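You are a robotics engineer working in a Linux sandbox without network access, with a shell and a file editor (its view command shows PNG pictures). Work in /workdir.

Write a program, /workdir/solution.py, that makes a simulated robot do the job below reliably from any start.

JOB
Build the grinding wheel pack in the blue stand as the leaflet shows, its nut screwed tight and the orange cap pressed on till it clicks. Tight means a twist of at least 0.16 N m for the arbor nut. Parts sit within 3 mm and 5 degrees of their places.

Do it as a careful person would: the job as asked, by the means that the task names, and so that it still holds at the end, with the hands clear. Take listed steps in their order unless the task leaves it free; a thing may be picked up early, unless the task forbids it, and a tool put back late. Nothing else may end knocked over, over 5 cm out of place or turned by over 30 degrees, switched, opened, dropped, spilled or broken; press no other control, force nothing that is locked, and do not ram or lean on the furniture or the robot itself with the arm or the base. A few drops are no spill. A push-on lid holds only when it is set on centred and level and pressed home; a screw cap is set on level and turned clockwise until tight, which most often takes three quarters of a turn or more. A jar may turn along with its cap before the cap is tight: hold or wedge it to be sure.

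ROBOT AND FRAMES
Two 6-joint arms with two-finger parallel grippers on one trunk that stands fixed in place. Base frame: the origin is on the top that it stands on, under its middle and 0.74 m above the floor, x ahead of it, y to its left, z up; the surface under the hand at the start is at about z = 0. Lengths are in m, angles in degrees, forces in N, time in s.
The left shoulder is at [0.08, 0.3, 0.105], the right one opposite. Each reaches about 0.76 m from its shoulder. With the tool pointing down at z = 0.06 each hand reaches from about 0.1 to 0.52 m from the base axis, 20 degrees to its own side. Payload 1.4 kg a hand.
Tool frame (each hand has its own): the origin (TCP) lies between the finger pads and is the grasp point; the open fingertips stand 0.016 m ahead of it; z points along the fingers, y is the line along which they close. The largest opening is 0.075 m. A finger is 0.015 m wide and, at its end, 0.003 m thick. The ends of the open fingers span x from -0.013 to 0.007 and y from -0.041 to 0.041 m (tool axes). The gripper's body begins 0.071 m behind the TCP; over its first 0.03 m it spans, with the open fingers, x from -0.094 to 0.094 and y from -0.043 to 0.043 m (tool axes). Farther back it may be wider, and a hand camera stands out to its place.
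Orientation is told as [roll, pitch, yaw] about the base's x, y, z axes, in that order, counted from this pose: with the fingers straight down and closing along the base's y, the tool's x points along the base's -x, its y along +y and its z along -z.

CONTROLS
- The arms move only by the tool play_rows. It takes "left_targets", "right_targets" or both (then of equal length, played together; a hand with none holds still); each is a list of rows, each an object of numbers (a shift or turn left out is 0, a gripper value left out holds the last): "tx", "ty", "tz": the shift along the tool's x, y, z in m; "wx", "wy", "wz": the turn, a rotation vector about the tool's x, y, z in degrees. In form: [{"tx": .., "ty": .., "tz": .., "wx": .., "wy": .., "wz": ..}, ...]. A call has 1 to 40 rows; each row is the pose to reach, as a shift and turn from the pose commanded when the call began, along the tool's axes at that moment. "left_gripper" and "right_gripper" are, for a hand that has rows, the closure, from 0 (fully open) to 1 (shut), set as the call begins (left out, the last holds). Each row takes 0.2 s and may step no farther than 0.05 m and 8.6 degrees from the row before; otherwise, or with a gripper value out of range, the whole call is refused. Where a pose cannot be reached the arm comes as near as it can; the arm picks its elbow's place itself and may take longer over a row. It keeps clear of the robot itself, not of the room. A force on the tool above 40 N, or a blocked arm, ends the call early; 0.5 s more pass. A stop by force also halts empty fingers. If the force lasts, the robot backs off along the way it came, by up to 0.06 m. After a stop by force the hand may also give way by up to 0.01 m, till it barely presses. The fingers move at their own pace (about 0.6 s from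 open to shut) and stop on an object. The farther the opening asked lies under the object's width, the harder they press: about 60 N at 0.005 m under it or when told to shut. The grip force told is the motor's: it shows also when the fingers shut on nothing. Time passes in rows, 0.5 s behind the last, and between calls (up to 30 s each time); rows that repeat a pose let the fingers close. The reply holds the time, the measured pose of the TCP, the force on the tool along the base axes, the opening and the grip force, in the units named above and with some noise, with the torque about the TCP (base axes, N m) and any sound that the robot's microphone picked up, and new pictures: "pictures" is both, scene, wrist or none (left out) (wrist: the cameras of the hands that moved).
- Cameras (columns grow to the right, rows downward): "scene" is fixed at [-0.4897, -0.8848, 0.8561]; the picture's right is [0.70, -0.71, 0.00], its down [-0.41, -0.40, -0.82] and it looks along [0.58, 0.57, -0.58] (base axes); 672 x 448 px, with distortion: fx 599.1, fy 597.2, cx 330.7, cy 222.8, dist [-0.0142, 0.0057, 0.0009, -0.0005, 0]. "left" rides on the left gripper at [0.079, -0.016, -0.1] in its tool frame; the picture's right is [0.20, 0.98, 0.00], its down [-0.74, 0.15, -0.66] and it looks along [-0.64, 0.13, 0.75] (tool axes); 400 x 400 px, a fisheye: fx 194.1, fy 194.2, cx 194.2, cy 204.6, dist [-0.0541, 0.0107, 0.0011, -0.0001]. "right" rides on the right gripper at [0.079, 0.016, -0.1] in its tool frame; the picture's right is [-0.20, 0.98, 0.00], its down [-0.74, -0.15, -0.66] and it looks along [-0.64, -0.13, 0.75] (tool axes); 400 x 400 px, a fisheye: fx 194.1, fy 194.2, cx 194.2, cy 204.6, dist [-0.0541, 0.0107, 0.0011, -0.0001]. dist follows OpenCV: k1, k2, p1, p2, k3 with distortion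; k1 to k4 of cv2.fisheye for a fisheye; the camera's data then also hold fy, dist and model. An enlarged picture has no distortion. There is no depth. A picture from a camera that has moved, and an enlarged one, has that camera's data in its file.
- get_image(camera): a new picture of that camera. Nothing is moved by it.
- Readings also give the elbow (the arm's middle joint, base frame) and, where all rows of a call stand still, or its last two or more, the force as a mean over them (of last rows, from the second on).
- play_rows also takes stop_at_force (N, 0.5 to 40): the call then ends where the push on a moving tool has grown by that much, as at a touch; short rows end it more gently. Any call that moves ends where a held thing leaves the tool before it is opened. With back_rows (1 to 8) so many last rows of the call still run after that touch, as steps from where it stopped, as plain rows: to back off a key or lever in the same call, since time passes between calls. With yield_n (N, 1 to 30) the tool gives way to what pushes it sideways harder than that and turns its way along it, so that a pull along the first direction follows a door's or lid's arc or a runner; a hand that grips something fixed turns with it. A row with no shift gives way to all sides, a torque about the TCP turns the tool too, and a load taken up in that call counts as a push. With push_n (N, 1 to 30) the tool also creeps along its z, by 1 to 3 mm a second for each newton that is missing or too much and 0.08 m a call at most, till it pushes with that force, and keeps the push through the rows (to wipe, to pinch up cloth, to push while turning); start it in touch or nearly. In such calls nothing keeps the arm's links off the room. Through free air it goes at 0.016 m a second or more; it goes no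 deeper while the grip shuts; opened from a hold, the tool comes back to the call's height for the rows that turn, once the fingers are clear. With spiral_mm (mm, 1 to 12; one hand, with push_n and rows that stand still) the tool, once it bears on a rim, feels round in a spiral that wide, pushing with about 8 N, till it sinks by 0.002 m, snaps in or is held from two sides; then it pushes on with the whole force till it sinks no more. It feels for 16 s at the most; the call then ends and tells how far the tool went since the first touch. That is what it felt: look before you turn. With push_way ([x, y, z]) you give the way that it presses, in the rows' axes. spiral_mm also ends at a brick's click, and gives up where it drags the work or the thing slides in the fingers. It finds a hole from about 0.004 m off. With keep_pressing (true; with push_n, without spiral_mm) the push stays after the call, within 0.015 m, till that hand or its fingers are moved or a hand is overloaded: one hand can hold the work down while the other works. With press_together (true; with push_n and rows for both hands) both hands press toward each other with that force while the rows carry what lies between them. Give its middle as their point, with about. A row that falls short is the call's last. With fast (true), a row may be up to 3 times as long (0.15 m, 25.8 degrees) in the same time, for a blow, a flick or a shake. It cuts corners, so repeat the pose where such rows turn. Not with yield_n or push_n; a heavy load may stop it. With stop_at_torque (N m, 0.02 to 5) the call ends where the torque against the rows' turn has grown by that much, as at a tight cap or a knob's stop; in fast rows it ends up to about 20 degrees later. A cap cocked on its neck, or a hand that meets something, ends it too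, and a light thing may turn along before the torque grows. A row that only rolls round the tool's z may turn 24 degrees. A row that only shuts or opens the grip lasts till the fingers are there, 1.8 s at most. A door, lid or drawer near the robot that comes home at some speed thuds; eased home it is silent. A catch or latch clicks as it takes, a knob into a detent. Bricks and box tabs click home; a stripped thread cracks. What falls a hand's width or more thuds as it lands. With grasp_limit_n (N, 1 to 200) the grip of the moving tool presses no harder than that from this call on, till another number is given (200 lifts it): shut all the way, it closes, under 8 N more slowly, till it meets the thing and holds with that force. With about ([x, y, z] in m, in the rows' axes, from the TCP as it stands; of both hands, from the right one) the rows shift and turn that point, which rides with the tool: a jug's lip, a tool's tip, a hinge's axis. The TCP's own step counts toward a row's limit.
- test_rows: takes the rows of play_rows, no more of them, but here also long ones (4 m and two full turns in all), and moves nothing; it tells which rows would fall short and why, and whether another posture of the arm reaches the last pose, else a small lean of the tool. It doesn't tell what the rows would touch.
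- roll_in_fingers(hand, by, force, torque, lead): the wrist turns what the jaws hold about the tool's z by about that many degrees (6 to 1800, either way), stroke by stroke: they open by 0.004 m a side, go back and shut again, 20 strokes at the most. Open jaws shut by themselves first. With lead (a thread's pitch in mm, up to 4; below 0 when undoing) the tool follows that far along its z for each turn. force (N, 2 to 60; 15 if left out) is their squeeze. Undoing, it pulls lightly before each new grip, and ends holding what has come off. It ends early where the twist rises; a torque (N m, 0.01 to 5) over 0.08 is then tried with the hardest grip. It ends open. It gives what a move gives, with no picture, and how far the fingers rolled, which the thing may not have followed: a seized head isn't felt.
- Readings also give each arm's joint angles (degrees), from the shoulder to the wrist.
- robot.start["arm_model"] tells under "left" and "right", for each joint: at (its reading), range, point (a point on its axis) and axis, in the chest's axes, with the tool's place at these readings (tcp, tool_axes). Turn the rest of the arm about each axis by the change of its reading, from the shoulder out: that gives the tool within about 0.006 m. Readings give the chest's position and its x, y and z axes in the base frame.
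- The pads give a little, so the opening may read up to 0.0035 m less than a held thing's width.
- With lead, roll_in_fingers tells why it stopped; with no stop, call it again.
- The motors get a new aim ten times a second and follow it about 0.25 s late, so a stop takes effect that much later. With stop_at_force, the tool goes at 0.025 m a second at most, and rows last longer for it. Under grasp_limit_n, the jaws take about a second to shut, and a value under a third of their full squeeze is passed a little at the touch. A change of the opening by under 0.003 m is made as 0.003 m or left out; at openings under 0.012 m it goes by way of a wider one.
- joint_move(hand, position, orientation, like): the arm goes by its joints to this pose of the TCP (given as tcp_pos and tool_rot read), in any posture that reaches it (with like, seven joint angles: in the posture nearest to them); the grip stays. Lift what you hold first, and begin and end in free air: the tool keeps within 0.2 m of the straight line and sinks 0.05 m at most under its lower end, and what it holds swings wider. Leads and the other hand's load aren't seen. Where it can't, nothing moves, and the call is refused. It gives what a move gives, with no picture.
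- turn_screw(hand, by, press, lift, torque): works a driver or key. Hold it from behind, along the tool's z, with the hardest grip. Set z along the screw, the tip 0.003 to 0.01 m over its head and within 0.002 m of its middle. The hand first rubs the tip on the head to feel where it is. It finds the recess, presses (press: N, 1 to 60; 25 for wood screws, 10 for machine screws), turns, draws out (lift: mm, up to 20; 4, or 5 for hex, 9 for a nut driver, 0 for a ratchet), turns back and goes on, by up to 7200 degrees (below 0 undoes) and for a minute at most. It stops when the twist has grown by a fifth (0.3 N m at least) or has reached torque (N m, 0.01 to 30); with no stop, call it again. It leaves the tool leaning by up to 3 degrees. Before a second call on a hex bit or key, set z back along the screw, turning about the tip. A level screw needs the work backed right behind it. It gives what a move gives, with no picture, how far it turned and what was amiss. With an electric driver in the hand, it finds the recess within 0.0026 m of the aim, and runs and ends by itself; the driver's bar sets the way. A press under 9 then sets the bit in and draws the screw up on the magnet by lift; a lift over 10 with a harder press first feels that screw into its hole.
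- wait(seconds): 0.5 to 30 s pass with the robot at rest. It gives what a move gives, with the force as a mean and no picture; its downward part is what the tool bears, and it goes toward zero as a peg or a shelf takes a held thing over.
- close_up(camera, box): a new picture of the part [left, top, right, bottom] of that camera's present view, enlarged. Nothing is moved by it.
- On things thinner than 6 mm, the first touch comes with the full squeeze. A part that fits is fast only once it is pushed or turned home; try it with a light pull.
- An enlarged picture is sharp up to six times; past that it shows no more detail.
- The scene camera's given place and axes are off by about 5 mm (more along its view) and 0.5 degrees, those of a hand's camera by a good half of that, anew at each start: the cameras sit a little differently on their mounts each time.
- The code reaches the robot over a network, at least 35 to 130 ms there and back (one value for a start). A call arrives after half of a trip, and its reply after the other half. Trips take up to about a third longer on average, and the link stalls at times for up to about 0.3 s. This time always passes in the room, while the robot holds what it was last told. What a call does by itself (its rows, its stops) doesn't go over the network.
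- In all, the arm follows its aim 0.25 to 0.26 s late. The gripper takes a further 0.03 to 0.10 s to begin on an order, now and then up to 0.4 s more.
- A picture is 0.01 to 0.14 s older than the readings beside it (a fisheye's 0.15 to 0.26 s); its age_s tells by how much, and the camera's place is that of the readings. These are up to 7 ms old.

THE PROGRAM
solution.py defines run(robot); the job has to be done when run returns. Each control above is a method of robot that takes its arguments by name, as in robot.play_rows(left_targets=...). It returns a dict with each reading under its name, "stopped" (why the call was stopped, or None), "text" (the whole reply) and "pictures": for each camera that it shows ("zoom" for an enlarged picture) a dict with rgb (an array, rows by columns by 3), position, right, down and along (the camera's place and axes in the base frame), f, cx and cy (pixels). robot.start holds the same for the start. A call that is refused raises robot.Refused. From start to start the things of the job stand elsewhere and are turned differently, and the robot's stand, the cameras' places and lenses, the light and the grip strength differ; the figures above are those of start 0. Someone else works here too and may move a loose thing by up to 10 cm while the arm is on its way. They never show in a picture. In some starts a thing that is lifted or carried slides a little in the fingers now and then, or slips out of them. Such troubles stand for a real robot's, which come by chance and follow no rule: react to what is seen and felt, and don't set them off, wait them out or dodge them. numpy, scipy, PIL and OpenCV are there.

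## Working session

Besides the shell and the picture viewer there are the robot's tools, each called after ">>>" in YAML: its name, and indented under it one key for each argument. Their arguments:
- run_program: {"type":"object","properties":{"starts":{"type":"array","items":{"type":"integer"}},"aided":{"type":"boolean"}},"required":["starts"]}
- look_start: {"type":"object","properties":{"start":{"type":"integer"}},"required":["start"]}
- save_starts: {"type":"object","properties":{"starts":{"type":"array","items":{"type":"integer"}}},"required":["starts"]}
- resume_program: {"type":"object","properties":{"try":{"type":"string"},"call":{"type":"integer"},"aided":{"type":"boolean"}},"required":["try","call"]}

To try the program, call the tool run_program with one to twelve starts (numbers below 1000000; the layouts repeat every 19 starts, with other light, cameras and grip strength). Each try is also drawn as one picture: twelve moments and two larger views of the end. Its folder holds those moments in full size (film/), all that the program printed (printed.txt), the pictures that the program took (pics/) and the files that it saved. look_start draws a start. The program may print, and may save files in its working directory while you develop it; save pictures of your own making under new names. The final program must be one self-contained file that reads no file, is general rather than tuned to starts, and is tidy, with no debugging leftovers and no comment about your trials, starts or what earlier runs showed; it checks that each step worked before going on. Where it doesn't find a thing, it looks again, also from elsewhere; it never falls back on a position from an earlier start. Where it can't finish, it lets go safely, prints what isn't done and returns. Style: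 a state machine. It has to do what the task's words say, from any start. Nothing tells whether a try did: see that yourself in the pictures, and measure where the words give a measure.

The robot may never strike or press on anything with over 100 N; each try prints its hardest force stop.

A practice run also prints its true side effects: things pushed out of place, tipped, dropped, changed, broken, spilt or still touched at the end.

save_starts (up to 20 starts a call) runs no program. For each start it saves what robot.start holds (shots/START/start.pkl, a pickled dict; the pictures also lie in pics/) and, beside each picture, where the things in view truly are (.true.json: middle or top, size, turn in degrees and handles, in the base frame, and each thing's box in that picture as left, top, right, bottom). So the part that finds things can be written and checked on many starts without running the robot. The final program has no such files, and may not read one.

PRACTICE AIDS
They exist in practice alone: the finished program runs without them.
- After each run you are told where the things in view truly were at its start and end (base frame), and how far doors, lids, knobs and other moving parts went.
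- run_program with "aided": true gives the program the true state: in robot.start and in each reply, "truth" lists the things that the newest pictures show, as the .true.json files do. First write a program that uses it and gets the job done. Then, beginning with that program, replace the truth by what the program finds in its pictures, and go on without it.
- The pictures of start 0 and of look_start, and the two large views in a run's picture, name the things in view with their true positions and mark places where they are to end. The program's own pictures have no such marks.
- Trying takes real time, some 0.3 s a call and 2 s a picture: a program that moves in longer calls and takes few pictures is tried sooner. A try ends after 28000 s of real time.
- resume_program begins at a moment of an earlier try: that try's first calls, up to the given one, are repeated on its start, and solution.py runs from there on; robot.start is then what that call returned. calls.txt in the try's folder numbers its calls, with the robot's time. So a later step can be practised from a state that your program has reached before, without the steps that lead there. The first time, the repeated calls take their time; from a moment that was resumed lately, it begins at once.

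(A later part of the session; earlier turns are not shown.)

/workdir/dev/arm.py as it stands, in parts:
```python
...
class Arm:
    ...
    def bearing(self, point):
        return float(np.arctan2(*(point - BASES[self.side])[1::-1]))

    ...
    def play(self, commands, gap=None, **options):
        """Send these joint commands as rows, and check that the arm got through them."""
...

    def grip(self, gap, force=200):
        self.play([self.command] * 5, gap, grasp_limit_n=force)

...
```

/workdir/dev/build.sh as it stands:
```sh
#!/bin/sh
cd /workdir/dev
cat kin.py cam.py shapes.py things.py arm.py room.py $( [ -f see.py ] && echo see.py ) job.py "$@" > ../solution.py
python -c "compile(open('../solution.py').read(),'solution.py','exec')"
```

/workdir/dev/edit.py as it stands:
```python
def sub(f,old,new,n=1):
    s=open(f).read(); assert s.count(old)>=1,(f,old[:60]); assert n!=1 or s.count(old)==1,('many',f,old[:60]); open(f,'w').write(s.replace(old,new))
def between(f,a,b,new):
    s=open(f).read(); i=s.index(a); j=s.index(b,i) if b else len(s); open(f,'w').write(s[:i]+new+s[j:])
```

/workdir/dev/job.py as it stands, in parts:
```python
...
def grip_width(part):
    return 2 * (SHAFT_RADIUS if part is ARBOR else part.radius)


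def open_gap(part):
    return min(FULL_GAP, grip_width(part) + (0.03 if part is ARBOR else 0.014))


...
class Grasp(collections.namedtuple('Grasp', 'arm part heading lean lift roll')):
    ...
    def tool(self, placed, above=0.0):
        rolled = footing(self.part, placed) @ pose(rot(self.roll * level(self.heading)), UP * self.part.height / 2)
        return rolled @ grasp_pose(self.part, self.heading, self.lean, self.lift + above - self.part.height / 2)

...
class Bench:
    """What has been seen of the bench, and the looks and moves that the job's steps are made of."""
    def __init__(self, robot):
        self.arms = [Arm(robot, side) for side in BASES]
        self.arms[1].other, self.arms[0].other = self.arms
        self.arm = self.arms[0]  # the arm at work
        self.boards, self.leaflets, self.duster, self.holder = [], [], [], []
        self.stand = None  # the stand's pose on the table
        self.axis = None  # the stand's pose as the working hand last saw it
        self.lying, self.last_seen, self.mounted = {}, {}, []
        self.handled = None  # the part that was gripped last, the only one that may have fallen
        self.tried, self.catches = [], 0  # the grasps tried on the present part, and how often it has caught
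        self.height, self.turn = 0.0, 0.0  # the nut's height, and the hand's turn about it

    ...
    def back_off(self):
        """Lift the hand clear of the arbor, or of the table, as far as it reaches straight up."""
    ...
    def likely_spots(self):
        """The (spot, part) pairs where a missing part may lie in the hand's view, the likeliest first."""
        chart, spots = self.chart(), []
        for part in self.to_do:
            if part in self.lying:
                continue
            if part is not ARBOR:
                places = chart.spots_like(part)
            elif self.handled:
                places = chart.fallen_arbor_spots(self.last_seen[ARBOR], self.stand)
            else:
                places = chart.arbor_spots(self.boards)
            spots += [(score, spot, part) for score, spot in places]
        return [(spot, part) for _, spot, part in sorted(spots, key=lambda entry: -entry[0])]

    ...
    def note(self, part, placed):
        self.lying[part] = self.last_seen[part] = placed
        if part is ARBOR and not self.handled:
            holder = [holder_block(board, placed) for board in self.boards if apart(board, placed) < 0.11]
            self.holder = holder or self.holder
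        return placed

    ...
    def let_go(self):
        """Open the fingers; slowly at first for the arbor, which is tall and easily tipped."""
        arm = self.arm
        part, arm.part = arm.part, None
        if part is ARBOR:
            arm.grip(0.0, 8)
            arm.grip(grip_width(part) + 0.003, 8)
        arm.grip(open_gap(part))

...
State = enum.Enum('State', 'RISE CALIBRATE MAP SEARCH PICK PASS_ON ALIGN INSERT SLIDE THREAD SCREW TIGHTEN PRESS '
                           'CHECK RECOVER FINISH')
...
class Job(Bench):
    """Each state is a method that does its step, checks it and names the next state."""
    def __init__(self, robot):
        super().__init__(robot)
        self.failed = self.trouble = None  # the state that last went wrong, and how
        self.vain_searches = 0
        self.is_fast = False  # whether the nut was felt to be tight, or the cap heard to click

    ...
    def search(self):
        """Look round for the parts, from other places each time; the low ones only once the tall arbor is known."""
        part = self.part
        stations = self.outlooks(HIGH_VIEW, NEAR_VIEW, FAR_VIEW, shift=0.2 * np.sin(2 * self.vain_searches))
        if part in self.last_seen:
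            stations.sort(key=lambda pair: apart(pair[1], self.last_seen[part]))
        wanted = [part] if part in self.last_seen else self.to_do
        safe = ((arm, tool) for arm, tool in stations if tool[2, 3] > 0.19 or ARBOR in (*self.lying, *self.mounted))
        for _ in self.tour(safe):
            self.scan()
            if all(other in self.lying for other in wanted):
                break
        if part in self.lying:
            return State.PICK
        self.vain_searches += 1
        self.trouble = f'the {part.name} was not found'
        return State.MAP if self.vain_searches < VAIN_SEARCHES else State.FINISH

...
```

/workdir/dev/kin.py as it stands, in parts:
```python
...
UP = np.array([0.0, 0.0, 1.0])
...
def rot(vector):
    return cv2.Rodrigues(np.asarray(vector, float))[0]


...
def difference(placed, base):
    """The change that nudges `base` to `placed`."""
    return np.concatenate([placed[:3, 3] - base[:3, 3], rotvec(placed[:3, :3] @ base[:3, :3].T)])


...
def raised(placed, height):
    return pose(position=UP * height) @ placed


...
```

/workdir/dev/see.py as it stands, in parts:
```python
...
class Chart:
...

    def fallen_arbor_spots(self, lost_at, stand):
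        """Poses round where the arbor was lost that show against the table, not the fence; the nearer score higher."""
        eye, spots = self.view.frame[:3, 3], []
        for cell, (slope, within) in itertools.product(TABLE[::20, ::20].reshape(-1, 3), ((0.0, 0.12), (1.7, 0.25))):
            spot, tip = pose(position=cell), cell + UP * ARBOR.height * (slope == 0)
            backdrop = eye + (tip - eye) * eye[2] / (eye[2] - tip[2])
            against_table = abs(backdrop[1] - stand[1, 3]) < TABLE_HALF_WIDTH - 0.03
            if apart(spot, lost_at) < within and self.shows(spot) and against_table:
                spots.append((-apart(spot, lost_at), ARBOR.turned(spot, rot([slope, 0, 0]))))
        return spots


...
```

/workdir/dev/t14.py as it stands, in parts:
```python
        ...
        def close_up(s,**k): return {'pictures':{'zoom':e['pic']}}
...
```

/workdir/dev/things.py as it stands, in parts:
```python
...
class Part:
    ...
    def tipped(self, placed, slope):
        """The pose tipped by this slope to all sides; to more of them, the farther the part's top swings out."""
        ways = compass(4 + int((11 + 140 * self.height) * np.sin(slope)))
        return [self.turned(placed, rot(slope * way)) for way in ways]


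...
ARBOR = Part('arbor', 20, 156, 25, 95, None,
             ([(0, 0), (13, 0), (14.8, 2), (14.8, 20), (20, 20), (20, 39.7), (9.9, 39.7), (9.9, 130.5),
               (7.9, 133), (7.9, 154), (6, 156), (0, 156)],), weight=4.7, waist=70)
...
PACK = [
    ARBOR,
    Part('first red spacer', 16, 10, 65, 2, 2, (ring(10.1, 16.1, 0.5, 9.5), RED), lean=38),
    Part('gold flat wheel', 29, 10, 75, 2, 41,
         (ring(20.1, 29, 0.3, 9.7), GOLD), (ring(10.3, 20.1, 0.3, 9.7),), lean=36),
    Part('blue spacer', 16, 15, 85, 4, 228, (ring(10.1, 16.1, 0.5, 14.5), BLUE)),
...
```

>>> resume_program:
  try: "060_start128"
  call: 108
  aided: true

```text
start 128: the program ran to its end; ended at 208 s after 2 calls; force stops 0; side effects: none; picture: runs/062_start128/film.png
truly, at the start (base frame, m): arbor stand middle [0.221, -0.13, 0.023], turned -97.0 degrees; grinding arbor middle [0.313, -0.445, 0.087], turned -90.0 degrees; red spacer middle [0.296, -0.585, 0.005], turned 154.0 degrees; gold flat wheel middle [0.185, 0.056, 0.013], turned -168.0 degrees; blue spacer middle [0.058, -0.464, 0.008], turned -158.0 degrees; green bevel wheel middle [0.306, 0.198, 0.014], turned -89.0 degrees; red spacer middle [0.346, -0.237, 0.013], turned -58.0 degrees; purple cup wheel middle [0.12, 0.162, 0.009], turned 142.0 degrees; yellow spacer middle [0.341, -0.089, 0.011], turned -76.0 degrees; brass washer middle [0.33, 0.071, 0.012], turned 165.0 degrees; arbor nut middle [0.221, 0.231, 0.014], turned 140.0 degrees; thread cap middle [0.198, -0.443, 0.016], turned -159.0 degrees; spacer board middle [0.27, -0.36, 0.015], turned -90.0 degrees; duster middle [0.236, 0.392, 0.023], its own corners [[0.281, 0.43, 0.001], [0.337, 0.334, 0.002], [0.233, 0.406, 0.058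], [0.212, 0.495, 0.001]], 23% lying open; leaflet middle [0.507, -0.101, 0.133], turned -86.0 degrees; wheel board middle [0.264, 0.112, 0.007], turned -89.0 degrees
truly, at the end (base frame, m): arbor stand middle [0.221, -0.13, 0.023], turned -97.0 degrees; grinding arbor middle [0.2, -0.247, 0.025], turned 107.0 degrees; red spacer middle [0.296, -0.585, 0.005], turned 154.0 degrees; gold flat wheel middle [0.185, 0.056, 0.013], turned -168.0 degrees; blue spacer middle [0.058, -0.464, 0.008], turned -158.0 degrees; green bevel wheel middle [0.306, 0.198, 0.014], turned -89.0 degrees; red spacer middle [0.346, -0.237, 0.013], turned -58.0 degrees; purple cup wheel middle [0.12, 0.162, 0.009], turned 142.0 degrees; yellow spacer middle [0.341, -0.089, 0.011], turned -76.0 degrees; brass washer middle [0.33, 0.071, 0.012], turned 165.0 degrees; arbor nut middle [0.221, 0.231, 0.014], turned 140.0 degrees; thread cap middle [0.198, -0.443, 0.016], turned -159.0 degrees; duster middle [0.236, 0.392, 0.023], its own corners [[0.281, 0.43, 0.001], [0.337, 0.334, 0.002], [0.233, 0.406, 0.058], [0.212, 0.495, 0.001]], 23% lying open; wheel board middle [0.264, 0.112, 0.007], turned -89.0 degrees; leaflet middle [0.507, -0.101, 0.133], turned -86.0 degrees; spacer board middle [0.27, -0.36, 0.015], turned -90.0 degrees
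{'right_tcp_pos': [0.2243, -0.1179, 0.1512], 'right_tool_rot': [0.0, -37.4, 46.6], 'right_ft_force': [2.9, 0.9, 1.0], 'right_mean force': [3.24, 0.53, 1.35], 'right_wrist_torque': [-0.08, 0.08, 0.1], 'right_finger_gap': 0.0234, 'right_gripper_force': 0.1, 'right_joint angles': [48.4, -30.8, 0.0, 126.1, 47.3, 91.1, 1.4], 'right_elbow': [-0.017, -0.3859, 0.332], "right joints allow a turn about the tool's z of": [120.0, -130.0]} time_s: 208.0
[('arbor stand', [0.221, -0.13, 0.023], 0), ('grinding arbor', [0.189, -0.233, 0.028], 106)]
[('arbor stand', [0.221, -0.13, 0.023], 0), ('grinding arbor', [0.197, -0.242, 0.026], 104)]
```

```bash
cd /workdir/dev; cat > ../solution.py <<'EOF'
def run(robot):
    def show(o):
        print(o.get('time_s'),[(t['centre'],t['tilt'],t['yaw']) for t in o.get('truth',[]) if t['name']=='grinding arbor'],[o.get('right_'+k) for k in ('tcp_pos','tool_rot','ft_force','finger_gap','gripper_force')],[l for l in o['text'].split('\n') if 'sound' in l or 'hear' in l])
    show(robot.start)
    show(robot.close_up(camera='right',box=[100,20,320,240]))
    show(robot.play_rows(right_targets=[{}],right_gripper=1-23/75,grasp_limit_n=8,pictures='wrist'))
    for k in range(10): show(robot.get_image(camera='right'))
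EOF
```

```text
(no output)
```

>>> resume_program:
  try: "060_start128"
  call: 107
  aided: true

```text
start 128: the program ran to its end; ended at 209 s after 12 calls; force stops 0; side effects: none; picture: runs/063_start128/film.png
truly, at the start (base frame, m): arbor stand middle [0.221, -0.13, 0.023], turned -97.0 degrees; grinding arbor middle [0.313, -0.445, 0.087], turned -90.0 degrees; red spacer middle [0.296, -0.585, 0.005], turned 154.0 degrees; gold flat wheel middle [0.185, 0.056, 0.013], turned -168.0 degrees; blue spacer middle [0.058, -0.464, 0.008], turned -158.0 degrees; green bevel wheel middle [0.306, 0.198, 0.014], turned -89.0 degrees; red spacer middle [0.346, -0.237, 0.013], turned -58.0 degrees; purple cup wheel middle [0.12, 0.162, 0.009], turned 142.0 degrees; yellow spacer middle [0.341, -0.089, 0.011], turned -76.0 degrees; brass washer middle [0.33, 0.071, 0.012], turned 165.0 degrees; arbor nut middle [0.221, 0.231, 0.014], turned 140.0 degrees; thread cap middle [0.198, -0.443, 0.016], turned -159.0 degrees; spacer board middle [0.27, -0.36, 0.015], turned -90.0 degrees; duster middle [0.236, 0.392, 0.023], its own corners [[0.281, 0.43, 0.001], [0.337, 0.334, 0.002], [0.233, 0.406, 0.058], [0.212, 0.495, 0.001]], 23% lying open; leaflet middle [0.507, -0.101, 0.133], turned -86.0 degrees; wheel board middle [0.264, 0.112, 0.007], turned -89.0 degrees
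truly, at the end (base frame, m): arbor stand middle [0.221, -0.13, 0.023], turned -97.0 degrees; grinding arbor middle [0.221, -0.13, 0.103], turned -30.0 degrees; red spacer middle [0.296, -0.585, 0.005], turned 154.0 degrees; gold flat wheel middle [0.185, 0.056, 0.013], turned -168.0 degrees; blue spacer middle [0.058, -0.464, 0.008], turned -158.0 degrees; green bevel wheel middle [0.306, 0.198, 0.014], turned -89.0 degrees; red spacer middle [0.346, -0.237, 0.013], turned -58.0 degrees; purple cup wheel middle [0.12, 0.162, 0.009], turned 142.0 degrees; yellow spacer middle [0.341, -0.089, 0.011], turned -76.0 degrees; brass washer middle [0.33, 0.071, 0.012], turned 165.0 degrees; arbor nut middle [0.221, 0.231, 0.014], turned 140.0 degrees; thread cap middle [0.198, -0.443, 0.016], turned -159.0 degrees; duster middle [0.236, 0.392, 0.023], its own corners [[0.281, 0.43, 0.001], [0.337, 0.334, 0.002], [0.233, 0.406, 0.058], [0.212, 0.495, 0.001]], 23% lying open; wheel board middle [0.264, 0.112, 0.007], turned -89.0 degrees; leaflet middle [0.507, -0.101, 0.133], turned -86.0 degrees; spacer board middle [0.27, -0.36, 0.015], turned -90.0 degrees
206.4 [([0.22, -0.131, 0.104], 2, -11.0)] [[0.217, -0.1263, 0.1441], [-0.1, -34.0, 46.8], [3.1, 0.9, 0.0], 0.0195, 11.5] []
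None [([0.22, -0.131, 0.104], 2, -11.0)] [None, None, None, None, None] []
207.8 [([0.226, -0.124, 0.105], 7, -26.0)] [[0.2261, -0.1172, 0.1523], [-0.3, -37.9, 46.7], [3.9, -0.1, 1.3], 0.0234, 0.2] []
None [([0.221, -0.131, 0.104], 2, -26.0)] [None, None, None, None, None] []
None [([0.22, -0.132, 0.104], 3, -26.0)] [None, None, None, None, None] []
None [([0.222, -0.129, 0.103], 1, -26.0)] [None, None, None, None, None] []
None [([0.22, -0.132, 0.104], 2, -27.0)] [None, None, None, None, None] []
None [([0.221, -0.13, 0.103], 0, -27.0)] [None, None, None, None, None] []
None [([0.22, -0.13, 0.103], 0, -30.0)] [None, None, None, None, None] []
None [([0.221, -0.13, 0.103], 0, -30.0)] [None, None, None, None, None] []
None [([0.221, -0.13, 0.103], 0, -30.0)] [None, None, None, None, None] []
None [([0.221, -0.13, 0.103], 0, -30.0)] [None, None, None, None, None] []
None [([0.221, -0.13, 0.103], 0, -30.0)] [None, None, None, None, None] []
```

```bash
cd /workdir/dev; python - <<'EOF'
from edit import *
sub('arm.py','''    def grip(self, gap, force=200):
''','''    def relax(self):
        """Let the held part's weight rest on what it stands on, so that the arm does not spring when it lets go."""
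        for _ in range(2):
            self.play(list(np.linspace(self.command, self.reading, 5)))

    def grip(self, gap, force=200):
''')
sub('job.py','''        """Open the fingers; slowly at first for the arbor, which is tall and easily tipped."""
''','''        """Open the fingers; gently for the arbor, which is tall and easily tipped."""
''')
sub('job.py','''            arm.grip(0.0, 8)
''','''            arm.relax()
            arm.grip(0.0, 8)
''')
sub('see.py','''    def fallen_arbor_spots(self, lost_at, stand):
        """Poses round where the arbor was lost that show against the table, not the fence; the nearer score higher."""
''','''    def fallen_arbor_spots(self, lost_at, rolled, stand):
        """Poses round where the arbor was lost that show against the table, not the fence; the nearer score higher.

        It may stand upright close by, or lie up to `rolled` away.
        """
''')
sub('see.py','''((0.0, 0.12), (1.7, 0.25))):''','''((0, 0.12), (1.7, rolled))):''')
sub('job.py','''chart.fallen_arbor_spots(self.last_seen[ARBOR], self.stand)''','''chart.fallen_arbor_spots(self.last_seen[ARBOR], 0.25 + 0.12 * self.vain_searches, self.stand)''')
sub('job.py','''        self.vain_searches = 0
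''','')
sub('job.py','''        self.handled = None  #''','''        self.vain_searches = 0  # how often a search has come to nothing
        self.handled = None  #''')
sub('job.py','''        """Look round for the parts, from other places each time; the low ones only once the tall arbor is known."""''','''        """Look round for the parts, from other places each time; not from low ones while the arbor may stand unseen."""''')
sub('job.py','''        safe = ((arm, tool) for arm, tool in stations if tool[2, 3] > 0.19 or ARBOR in (*self.lying, *self.mounted))
''','''        has_fallen = self.handled and self.vain_searches
        safe = ((arm, tool) for arm, tool in stations
                if tool[2, 3] > 0.19 or has_fallen or ARBOR in (*self.lying, *self.mounted))
''')
EOF
cat > x20.py <<'EOF'

def _lg(self):
    arm=self.arm; part,arm.part=arm.part,None; out=[]
    def mark(tag,t0):
        d=difference(arm.tool,t0); d[:3]=d[:3]@rot(UP*arm.bearing(t0[:3,3])); tl=[]
        for k in range(3): arm.robot.get_image(camera=arm.side); tl.append(_G['truth']['grinding arbor'][0]['tilt'])
        out.append('%s %s tilt %s'%(tag,d[:3]*1000,tl))
    t=arm.tool; mark('start',t)
    if self.variant: arm.relax(); mark('relax',t)
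    arm.grip(0.0,8); t=arm.tool
    arm.play([arm.command],grip_width(part)+.003,grasp_limit_n=8); mark('open',t)
    arm.grip(open_gap(part)); print(self.variant,' | '.join(out))
Bench.let_go=_lg; Bench.variant=1; Bench.count=0
def _ck(self):
    self.back_off(); self.count+=1; self.variant=self.count<2; self.tried=[]
    self.note(ARBOR,raised(self.stand,ARBOR.seat))
    return State.PICK if self.count<3 else State.FINISH
Job.check=_ck; Job.finish=lambda s:None
Bench.to_do=property(lambda s:PACK[:1])
EOF
./build.sh debug.py x20.py
```

```text
(no output)
```

>>> run_program:
  starts: [128,116,87,88]
  aided: true

```text
start 128: the program ran to its end; ended at 272 s after 180 calls; force stops 0; side effects: none; picture: runs/064_start128/film.png
truly, at the start (base frame, m): arbor stand middle [0.221, -0.13, 0.023], turned -97.0 degrees; grinding arbor middle [0.313, -0.445, 0.087], turned -90.0 degrees; red spacer middle [0.296, -0.585, 0.005], turned 154.0 degrees; gold flat wheel middle [0.185, 0.056, 0.013], turned -168.0 degrees; blue spacer middle [0.058, -0.464, 0.008], turned -158.0 degrees; green bevel wheel middle [0.306, 0.198, 0.014], turned -89.0 degrees; red spacer middle [0.346, -0.237, 0.013], turned -58.0 degrees; purple cup wheel middle [0.12, 0.162, 0.009], turned 142.0 degrees; yellow spacer middle [0.341, -0.089, 0.011], turned -76.0 degrees; brass washer middle [0.33, 0.071, 0.012], turned 165.0 degrees; arbor nut middle [0.221, 0.231, 0.014], turned 140.0 degrees; thread cap middle [0.198, -0.443, 0.016], turned -159.0 degrees; spacer board middle [0.27, -0.36, 0.015], turned -90.0 degrees; duster middle [0.236, 0.392, 0.023], its own corners [[0.281, 0.43, 0.001], [0.337, 0.334, 0.002], [0.233, 0.406, 0.058], [0.212, 0.495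, 0.001]], 23% lying open; leaflet middle [0.507, -0.101, 0.133], turned -86.0 degrees; wheel board middle [0.264, 0.112, 0.007], turned -89.0 degrees
truly, at the end (base frame, m): arbor stand middle [0.221, -0.13, 0.023], turned -97.0 degrees; grinding arbor middle [0.221, -0.13, 0.103], turned -10.0 degrees; red spacer middle [0.296, -0.585, 0.005], turned 154.0 degrees; gold flat wheel middle [0.185, 0.056, 0.013], turned -168.0 degrees; blue spacer middle [0.058, -0.464, 0.008], turned -158.0 degrees; green bevel wheel middle [0.306, 0.198, 0.014], turned -89.0 degrees; red spacer middle [0.346, -0.237, 0.013], turned -58.0 degrees; purple cup wheel middle [0.12, 0.162, 0.009], turned 142.0 degrees; yellow spacer middle [0.341, -0.089, 0.011], turned -76.0 degrees; brass washer middle [0.33, 0.071, 0.012], turned 165.0 degrees; arbor nut middle [0.221, 0.231, 0.014], turned 140.0 degrees; thread cap middle [0.198, -0.443, 0.016], turned -159.0 degrees; duster middle [0.236, 0.392, 0.023], its own corners [[0.281, 0.43, 0.001], [0.337, 0.334, 0.002], [0.233, 0.406, 0.058], [0.212, 0.495, 0.001]], 23% lying open; leaflet middle [0.507, -0.101, 0.133], turned -86.0 degrees; wheel board middle [0.264, 0.112, 0.007], turned -89.0 degrees; spacer board middle [0.27, -0.36, 0.015], turned -90.0 degrees
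1 start [0. 0. 0.] tilt [1, 1, 1] | relax [-0.3  0.4 -1. ] tilt [1, 1, 1] | open [-0.1  0.1  0. ] tilt [0, 0, 0]
True start [0. 0. 0.] tilt [2, 2, 2] | relax [-0.6  0.9 -0.4] tilt [2, 2, 2] | open [-0.3  0.5 -0.3] tilt [0, 0, 0]
False start [0. 0. 0.] tilt [2, 2, 2] | open [ 9.3 -0.   6.1] tilt [0, 0, 0]
calls 180 cpu 45

start 116: the program ran to its end; ended at 445 s after 302 calls; force stops 0; side effects: none; picture: runs/064_start116/film.png
truly, at the start (base frame, m): arbor stand middle [0.315, 0.148, 0.023], turned -87.0 degrees; grinding arbor middle [0.363, -0.195, 0.087], turned -90.0 degrees; red spacer middle [0.334, -0.054, 0.013], turned -11.0 degrees; gold flat wheel middle [0.322, 0.278, 0.013], turned 12.0 degrees; blue spacer middle [0.258, -0.284, 0.008], turned 41.0 degrees; green bevel wheel middle [0.363, 0.455, 0.014], turned -90.0 degrees; red spacer middle [0.176, -0.047, 0.005], turned -46.0 degrees; purple cup wheel middle [0.096, 0.475, 0.009], turned 66.0 degrees; yellow spacer middle [0.47, -0.243, 0.011], turned 22.0 degrees; brass washer middle [0.169, 0.247, 0.004], turned -109.0 degrees; arbor nut middle [0.471, 0.53, 0.006], turned 165.0 degrees; thread cap middle [0.279, -0.195, 0.016], turned 103.0 degrees; wheel board middle [0.32, 0.37, 0.007], turned -90.0 degrees; leaflet middle [0.557, 0.134, 0.133], turned -94.0 degrees; spacer board middle [0.32, -0.11, 0.015], turned -90.0 degrees; duster middle [0.286, 0.642, 0.023], its own corners [[0.331, 0.68, 0.001], [0.387, 0.584, 0.002], [0.283, 0.656, 0.058], [0.262, 0.745, 0.001]], 23% lying open
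truly, at the end (base frame, m): arbor stand middle [0.315, 0.148, 0.023], turned -87.0 degrees; grinding arbor middle [0.315, 0.148, 0.103], turned -15.0 degrees; red spacer middle [0.335, -0.052, 0.013], turned -11.0 degrees; gold flat wheel middle [0.322, 0.278, 0.013], turned 12.0 degrees; blue spacer middle [0.258, -0.284, 0.008], turned 41.0 degrees; green bevel wheel middle [0.363, 0.455, 0.014], turned -90.0 degrees; red spacer middle [0.181, -0.046, 0.005], turned -42.0 degrees; purple cup wheel middle [0.096, 0.475, 0.009], turned 66.0 degrees; yellow spacer middle [0.47, -0.243, 0.011], turned 22.0 degrees; brass washer middle [0.169, 0.247, 0.004], turned -109.0 degrees; arbor nut middle [0.471, 0.53, 0.006], turned 165.0 degrees; thread cap middle [0.279, -0.193, 0.016], turned 103.0 degrees; leaflet middle [0.558, 0.134, 0.133], turned -94.0 degrees; wheel board middle [0.32, 0.37, 0.007], turned -90.0 degrees; spacer board middle [0.321, -0.108, 0.015], turned -90.0 degrees
1 start [0. 0. 0.] tilt [0, 0, 0] | relax [-0.5 -0.7 -1.8] tilt [1, 1, 1] | open [-0.1  0.1 -0. ] tilt [0, 0, 0]
setback 130 insert arbor : the arbor caught on its way down
Setback with the arbor: the arbor caught on its way down
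True start [0. 0. 0.] tilt [6, 6, 6] | relax [-0.1 -0.9 -0.2] tilt [6, 6, 6] | open [ 0.1  0.5 -0. ] tilt [106, 106, 96]
setback 166 pick arbor : the arbor is not where it was expected
Setback with the arbor: the arbor is not where it was expected
setback 191 pick arbor : ): the held thing left the tool; the commanded pos
Setback with the arbor: stopped in row 5 (left hand): the held thing left the tool; the commanded pose is now the measured one
setback 214 pick arbor : ): the held thing left the tool; the commanded pos
Setback with the arbor: stopped in row 7 (left hand): the held thing left the tool; the commanded pose is now the measured one
False start [0. 0. 0.] tilt [92, 92, 92] | open [ 0.7 -0.4 -0.5] tilt [96, 96, 96]
False start [0. 0. 0.] tilt [1, 1, 1] | open [1.9 0.3 2.9] tilt [0, 0, 0]
False start [0. 0. 0.] tilt [2, 2, 2] | open [7.5 0.3 8.1] tilt [0, 0, 0]
calls 302 cpu 67

start 87: the program ran to its end; ended at 264 s after 173 calls; force stops 0; side effects: none; picture: runs/064_start87/film.png
truly, at the start (base frame, m): arbor stand middle [0.293, -0.179, 0.023], turned -90.0 degrees; grinding arbor middle [0.354, -0.494, 0.087], turned -94.0 degrees; red spacer middle [0.177, -0.373, 0.005], turned 158.0 degrees; gold flat wheel middle [0.373, -0.042, 0.013], turned 7.0 degrees; blue spacer middle [0.165, -0.439, 0.008], turned -37.0 degrees; green bevel wheel middle [0.363, 0.155, 0.014], turned -90.0 degrees; red spacer middle [0.288, -0.648, 0.005], turned 27.0 degrees; purple cup wheel middle [0.111, -0.097, 0.009], turned 176.0 degrees; yellow spacer middle [0.391, -0.295, 0.019], turned -69.0 degrees; brass washer middle [0.094, 0.098, 0.004], turned -94.0 degrees; arbor nut middle [0.563, 0.131, 0.006], turned -109.0 degrees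; duster middle [0.286, 0.342, 0.023], its own corners [[0.331, 0.38, 0.001], [0.387, 0.284, 0.002], [0.283, 0.356, 0.058], [0.262, 0.445, 0.001]], 23% lying open; spacer board middle [0.317, -0.406, 0.015], turned -94.0 degrees; leaflet middle [0.573, -0.162, 0.133], turned -87.0 degrees; wheel board middle [0.32, 0.07, 0.007], turned -90.0 degrees
truly, at the end (base frame, m): arbor stand middle [0.293, -0.179, 0.023], turned -90.0 degrees; grinding arbor middle [0.293, -0.178, 0.103], turned -33.0 degrees; red spacer middle [0.177, -0.373, 0.005], turned 158.0 degrees; gold flat wheel middle [0.373, -0.042, 0.013], turned 7.0 degrees; blue spacer middle [0.165, -0.439, 0.008], turned -37.0 degrees; green bevel wheel middle [0.363, 0.155, 0.014], turned -90.0 degrees; red spacer middle [0.288, -0.648, 0.005], turned 27.0 degrees; yellow spacer middle [0.391, -0.295, 0.019], turned -69.0 degrees; arbor nut middle [0.563, 0.131, 0.006], turned -109.0 degrees; duster middle [0.286, 0.342, 0.023], its own corners [[0.331, 0.38, 0.001], [0.387, 0.284, 0.002], [0.283, 0.356, 0.058], [0.262, 0.445, 0.001]], 23% lying open; leaflet middle [0.573, -0.162, 0.133], turned -87.0 degrees; spacer board middle [0.317, -0.406, 0.015], turned -94.0 degrees; wheel board middle [0.32, 0.07, 0.007], turned -90.0 degrees
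1 start [0. 0. 0.] tilt [2, 2, 2] | relax [-0.3 -0.7 -0.4] tilt [2, 2, 2] | open [-0.   0.5  0. ] tilt [0, 0, 0]
True start [0. 0. 0.] tilt [1, 1, 1] | relax [-0.3  0.1 -1.3] tilt [1, 1, 1] | open [-0.  -0.1  0. ] tilt [0, 0, 0]
False start [0. 0. 0.] tilt [1, 1, 1] | open [7.4 0.2 6.6] tilt [0, 0, 0]
calls 173 cpu 45

start 88: the program ran to its end; ended at 266 s after 175 calls; force stops 0; side effects: none; picture: runs/064_start88/film.png
truly, at the start (base frame, m): arbor stand middle [0.295, 0.012, 0.023], turned -88.0 degrees; grinding arbor middle [0.363, -0.295, 0.087], turned -90.0 degrees; red spacer middle [0.479, -0.233, 0.005], turned -108.0 degrees; gold flat wheel middle [0.114, 0.152, 0.005], turned 170.0 degrees; blue spacer middle [0.244, -0.353, 0.012], turned 24.0 degrees; green bevel wheel middle [0.368, 0.338, 0.014], turned -90.0 degrees; red spacer middle [0.411, -0.405, 0.005], turned 126.0 degrees; purple cup wheel middle [0.38, 0.183, 0.017], turned 2.0 degrees; yellow spacer middle [0.223, -0.168, 0.016], turned 96.0 degrees; brass washer middle [0.495, 0.406, 0.004], turned 43.0 degrees; arbor nut middle [0.292, 0.193, 0.014], turned -32.0 degrees; thread cap middle [0.422, -0.145, 0.008], turned -118.0 degrees; wheel board middle [0.326, 0.253, 0.007], turned -90.0 degrees; spacer board middle [0.32, -0.21, 0.015], turned -90.0 degrees; duster middle [0.286, 0.542, 0.023], its own corners [[0.331, 0.58, 0.001], [0.387, 0.484, 0.002], [0.283, 0.556, 0.058], [0.262, 0.645, 0.001]], 23% lying open; leaflet middle [0.583, 0.022, 0.133], turned -95.0 degrees
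truly, at the end (base frame, m): arbor stand middle [0.295, 0.012, 0.023], turned -88.0 degrees; grinding arbor middle [0.295, 0.012, 0.103], turned -38.0 degrees; red spacer middle [0.479, -0.233, 0.005], turned -108.0 degrees; gold flat wheel middle [0.114, 0.152, 0.005], turned 170.0 degrees; blue spacer middle [0.244, -0.353, 0.012], turned 24.0 degrees; green bevel wheel middle [0.368, 0.338, 0.014], turned -90.0 degrees; red spacer middle [0.411, -0.405, 0.005], turned 126.0 degrees; purple cup wheel middle [0.38, 0.183, 0.017], turned 2.0 degrees; yellow spacer middle [0.223, -0.168, 0.016], turned 96.0 degrees; brass washer middle [0.495, 0.406, 0.004], turned 43.0 degrees; arbor nut middle [0.292, 0.193, 0.014], turned -32.0 degrees; thread cap middle [0.422, -0.145, 0.008], turned -118.0 degrees; leaflet middle [0.583, 0.022, 0.133], turned -95.0 degrees; spacer board middle [0.32, -0.21, 0.015], turned -90.0 degrees; wheel board middle [0.326, 0.253, 0.007], turned -90.0 degrees
1 start [0. 0. 0.] tilt [1, 1, 1] | relax [-0.4  0.7 -0.8] tilt [1, 1, 1] | open [ 0.1  0.1 -0. ] tilt [0, 0, 0]
True start [0. 0. 0.] tilt [2, 2, 2] | relax [-0.1 -1.2 -0.2] tilt [1, 1, 1] | open [-0.1 -0.1  0. ] tilt [0, 0, 0]
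False start [0. 0. 0.] tilt [1, 1, 1] | open [ 8.6  0.3 10.5] tilt [0, 0, 0]
calls 175 cpu 44
```

```bash
cd /workdir; grep -v colour runs/064_start116/log.txt | awk -F'[][ ]' '$2>=112 && $2<=156' | grep -v "m 0.[234]" | cut -c1-200
```

```text
[113 203s]     move l 15 miss [ 0.6 -1.3  1.6 -0.4 -0.3 -0. ] lead [-0.5  0.8  0.8 -1.1 -1.  -0.7] F [1.  1.5 2.4] T [0.04, 0.13, -0.12] z 225.0
[114 203s]   fit#75 arbor m 0.63 at [306.1 150.8  25. ] tilt 0.0 moved [ 1.2 -3.2 -0.  -0.  -0.  -0. ] | vs truth [-8.9  2.8 -0. ] tilt 0
[114 203s]   note arbor [306.1 150.8  25. ]
[114 203s]   grasp left turn 0 lean 30 lift 0.0 0.0
[116 205s]     move l 2 miss [ 0.9  1.4 -0.9  0.3  0.1  0.7] lead [ 0.6  0.6  0.4 -1.2  1.4  1.1] F [-2.7 -1.   0.6] T [0.08, 0.07, 0.11] z 222.4
[117 208s]     move l 11 miss [-0.2 -2.2  1.2 -0.2 -0.  -0.8] lead [-0.3 -1.2  1.  -1.2  0.9  0.7] F [ 3.9 -1.7  2.9] T [0.09, 0.05, 0.09] z 142.6
[118 208s]   fit#76 arbor m 0.57 at [305.4 149.7  24.2] tilt 0.6 moved [-0.7 -1.1 -0.8  0.3  0.5  0. ] | vs truth [-8.9  1.3 -0.8] tilt 0
[118 208s]   note arbor [305.4 149.7  24.2]
[119 210s]     move l 1 miss [-0.8  0.1  0.  -0.   0.1 -0.3] lead [-0.4  0.8  1.  -1.4 -1.1 -1. ] F [0.7 1.6 2.5] T [0.04, 0.12, -0.13] z 136.6
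[120 212s]     grip (0.0,) gap 19.2 56.0
[121 214s]     move l 6 miss [-1.2  2.  -3.6  0.3  0.3 -0.1] lead [-0.3  0.9 -1.5  1.1 -1.  -1.1] F [-3.8  2.9 -9.6] T [-0.06, -0.04, -0.06] z 178.0
[122 214s]   fit#77 arbor m 0.74 at [303.3 152.3  66. ] tilt 1.4 moved [-1.2  0.5  0.5  0.2  0.5  0. ] | vs truth [-8.1  2.3 -0. ] tilt 0
[122 214s]   fit#78 arbor m 0.74 at [303.3 152.3  65.9] tilt 1.5 moved [-1.1  0.4  8.5  0.2  0.7  0.2] | vs truth [-7.9  2.3 -0.1] tilt 0
[122 214s]   fit#79 arbor m 0.55 at [310.1 149.3  56. ] tilt 3.5 moved [ 5.7 -2.6  6.5 -1.7 -4.   0.1] | vs truth [ -7.4   2.  -10.1] tilt 0
[122 214s] == align arbor
[123 216s]     move l 1 miss [ 0.9  0.4  0.4  0.2 -0.1  0.3] lead [ 0.7 -1.3  1.1 -1.3 -0.6 -0.7] F [ 3.3 -4.  -0.2] T [0.06, 0.11, -0.08] z 175.3
[124 217s]     move l 1 miss [ 1.7  0.7 -0.   0.   0.1  0.2] lead [ 0.4 -1.4  1.2 -1.2  0.9  0.7] F [ 4.2 -4.2 -0.8] T [0.05, 0.04, 0.09] z 168.9
[125 217s]   fit#82 arbor m 0.75 at [306.5 154.6  56.8] tilt 0.3 moved [-0.  -0.2 -0.1 -0.   0.3  0. ] | vs truth [-7.1  1.5  0.8] tilt 1
[125 217s]   fit#83 arbor m 0.69 at [308.3 153.8  54.6] tilt 0.6 moved [ 1.8 -1.1  5.6 -0.4 -0.5  0.1] | vs truth [-6.4  1.2 -1.4] tilt 1
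[126 217s]   fit#87 stand m 0.85 at [306.2 150.7   0.9] tilt 0.0 moved [ 1.3 -3.3  0.9 -0.   0.  -0.2] 
[126 217s] == insert arbor
[127 219s]     move l 1 miss [ 0.9  1.8 -0.1  0.1  0.1  0.4] lead [-0.8 -1.5  1.3 -1.4 -0.3 -0.3] F [ 4.9 -2.2 -0.8] T [0.1, 0.11, 0.03] z 162.9
[128 221s]     move l 1 miss [-0.5 -0.7 -0.1  0.1 -0.  -0.3] lead [-0.6 -1.6  1.4 -1.5 -0.5 -0.9] F [ 4.4 -1.7 -1.6] T [0.03, 0.06, -0.03] z 162.8
[129 221s]   fit#88 stand m 0.83 at [306.  150.8   0.6] tilt 0.0 moved [-0.2  0.1  0.6  0.  -0.  -0.1] 
[130 224s]     move l 7 miss [ 7.1 -3.9  9.1 -1.7 -2.8  0. ] lead [ 0.4 -0.1  1.5  1.2 -0.7 -0.8] F [ 1.7 -1.9  1.1] T [0.1, 0.03, -0.09] z 153.9
[130 224s] !! SETBACK the arbor caught on its way down
[130 224s] == recover arbor
[131 225s]     move l 2 miss [ 0.5  0.4 -2.4  0.1  0.   0.1] lead [ 0.4  0.7 -1.2  1.3 -0.6 -0.8] F [-5.3  2.2 -8.9] T [-0.13, -0.1, -0.09] z 166.2
[131 225s] == align arbor
[132 226s]     move l 1 miss [ 1.4 -1.1 -1.  -0.4 -0.5 -0.1] lead [-0.1  0.9 -1.3  2.   0.8 -0.8] F [-3.4  2.4 -8.6] T [0.01, -0.21, -0.02] z 174.1
[133 228s]     move l 1 miss [ 2.  -2.   4.6 -0.5 -0.7  0. ] lead [-0.3  0.8  2.1 -0.8 -0.5 -0.6] F [ 0.2 -0.3  3.6] T [0.16, 0.23, -0.04] z 173.6
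[134 228s]   fit#91 arbor m 0.50 at [309.  148.5  44.6] tilt 1.8 moved [-0.7  0.5 -1.  -0.7 -0.7  0.5] | vs truth [-0.1 -2.  -0.4] tilt 4
[134 228s]   fit#93 arbor m 0.50 at [307.4 150.   33.6] tilt 3.3 moved [-2.5  2.1  3.9 -1.  -2.2 -0. ] | vs truth [ -3.7  -0.2 -11.5] tilt 4
[134 228s] == align arbor
[135 230s]     move l 1 miss [-2.3 -0.2 -2.  -0.   0.2 -0.3] lead [-0.4  1.1 -1.6  1.5 -1.  -0.1] F [-2.9  3.6 -9.2] T [-0.15, -0.1, -0.05] z 190.1
[136 231s]     move l 1 miss [ 0.2 -0.8 -3.2 -0.1  0.  -0.2] lead [ 0.6  1.   0.8 -0.6 -1.  -0.7] F [-0.9  0.  -0.8] T [0.0, 0.03, -0.07] z 182.9
[137 231s] == align arbor
[138 233s]     move l 1 miss [-0.5  1.7 -1.5  0.3  0.2  0.4] lead [ 0.4  1.1 -1.6  1.3  1.2  1. ] F [-5.5  1.2 -9.8] T [-0.02, -0.16, 0.14] z 198.1
[139 234s]     move l 1 miss [-0.7 -0.8 -2.   0.1  0.4 -0.1] lead [-0.4 -1.5  1.1 -1.1  0.9  0.9] F [ 4.7 -3.1 -0.5] T [0.05, 0.0, 0.08] z 191.7
[140 234s]   fit#100 arbor m 0.51 at [302.4 152.1  45.4] tilt 0.9 moved [-1.7  2.1 -1.7  0.8  0.1  0. ] | vs truth [ -7.7   1.3 -17.6] tilt 7
[140 234s] == align arbor
[141 236s]     move l 1 miss [-0.2  0.1  0.1  0.2  0.2 -0.1] lead [ 0.6  0.8 -1.1  1.   1.1  0.8] F [-4.3  0.9 -9.8] T [-0.07, -0.16, 0.09] z 209.5
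[142 238s]     move l 1 miss [ 0.8 -0.5 -1.4  0.3  0.3 -0. ] lead [ 0.6 -1.7  1.3 -1.2  1.2  0.3] F [ 3.8 -4.3  0.4] T [0.04, -0.06, 0.08] z 202.1
[143 238s]   fit#104 arbor m 0.51 at [305.1 151.4  57.8] tilt 0.6 moved [-0.6  1.   2.1  0.6 -0.1  0. ] | vs truth [ -8.3   2.9 -15.2] tilt 7
[143 238s]   fit#105 arbor m 0.51 at [308.8 149.   48.7] tilt 0.6 moved [ 3.2 -1.4  1.  -0.3 -1.   0.1] | vs truth [ -5.7   1.6 -24.3] tilt 7
[144 238s]   fit#109 stand m 0.88 at [306.5 151.1   0.3] tilt 0.1 moved [ 0.5  0.3  0.3 -0.   0.1  0.2] 
[144 238s] == insert arbor
[145 240s]     move l 1 miss [-0.2  0.5  0.4 -0.2  0.1  0.1] lead [ 0.4 -1.6  1.3 -1.3  1.   0.6] F [ 3.5 -3.2  0. ] T [0.04, -0.03, 0.07] z 195.1
[146 240s]   fit#110 stand m 0.86 at [306.5 150.9   0.5] tilt 0.1 moved [-0.1 -0.3  0.5 -0.1  0.1 -0.1] 
[147 243s]     move l 7 miss [-0.3 -0.3 -2.2  0.4  0.4 -0.2] lead [-0.3 -1.6  1.3 -1.5 -0.4  0.8] F [ 4.7 -2.1 -0.1] T [-0.05, 0.03, 0.02] z 174.9
[148 244s]     move l 2 miss [-0.5  1.   2.5 -0.1 -0.2 -0.1] lead [ 0.4 -0.9  1.6 -1.5  0.  -0.5] F [ 1.7 -2.3  0.4] T [0.14, 0.15, 0.03] z 173.3
```

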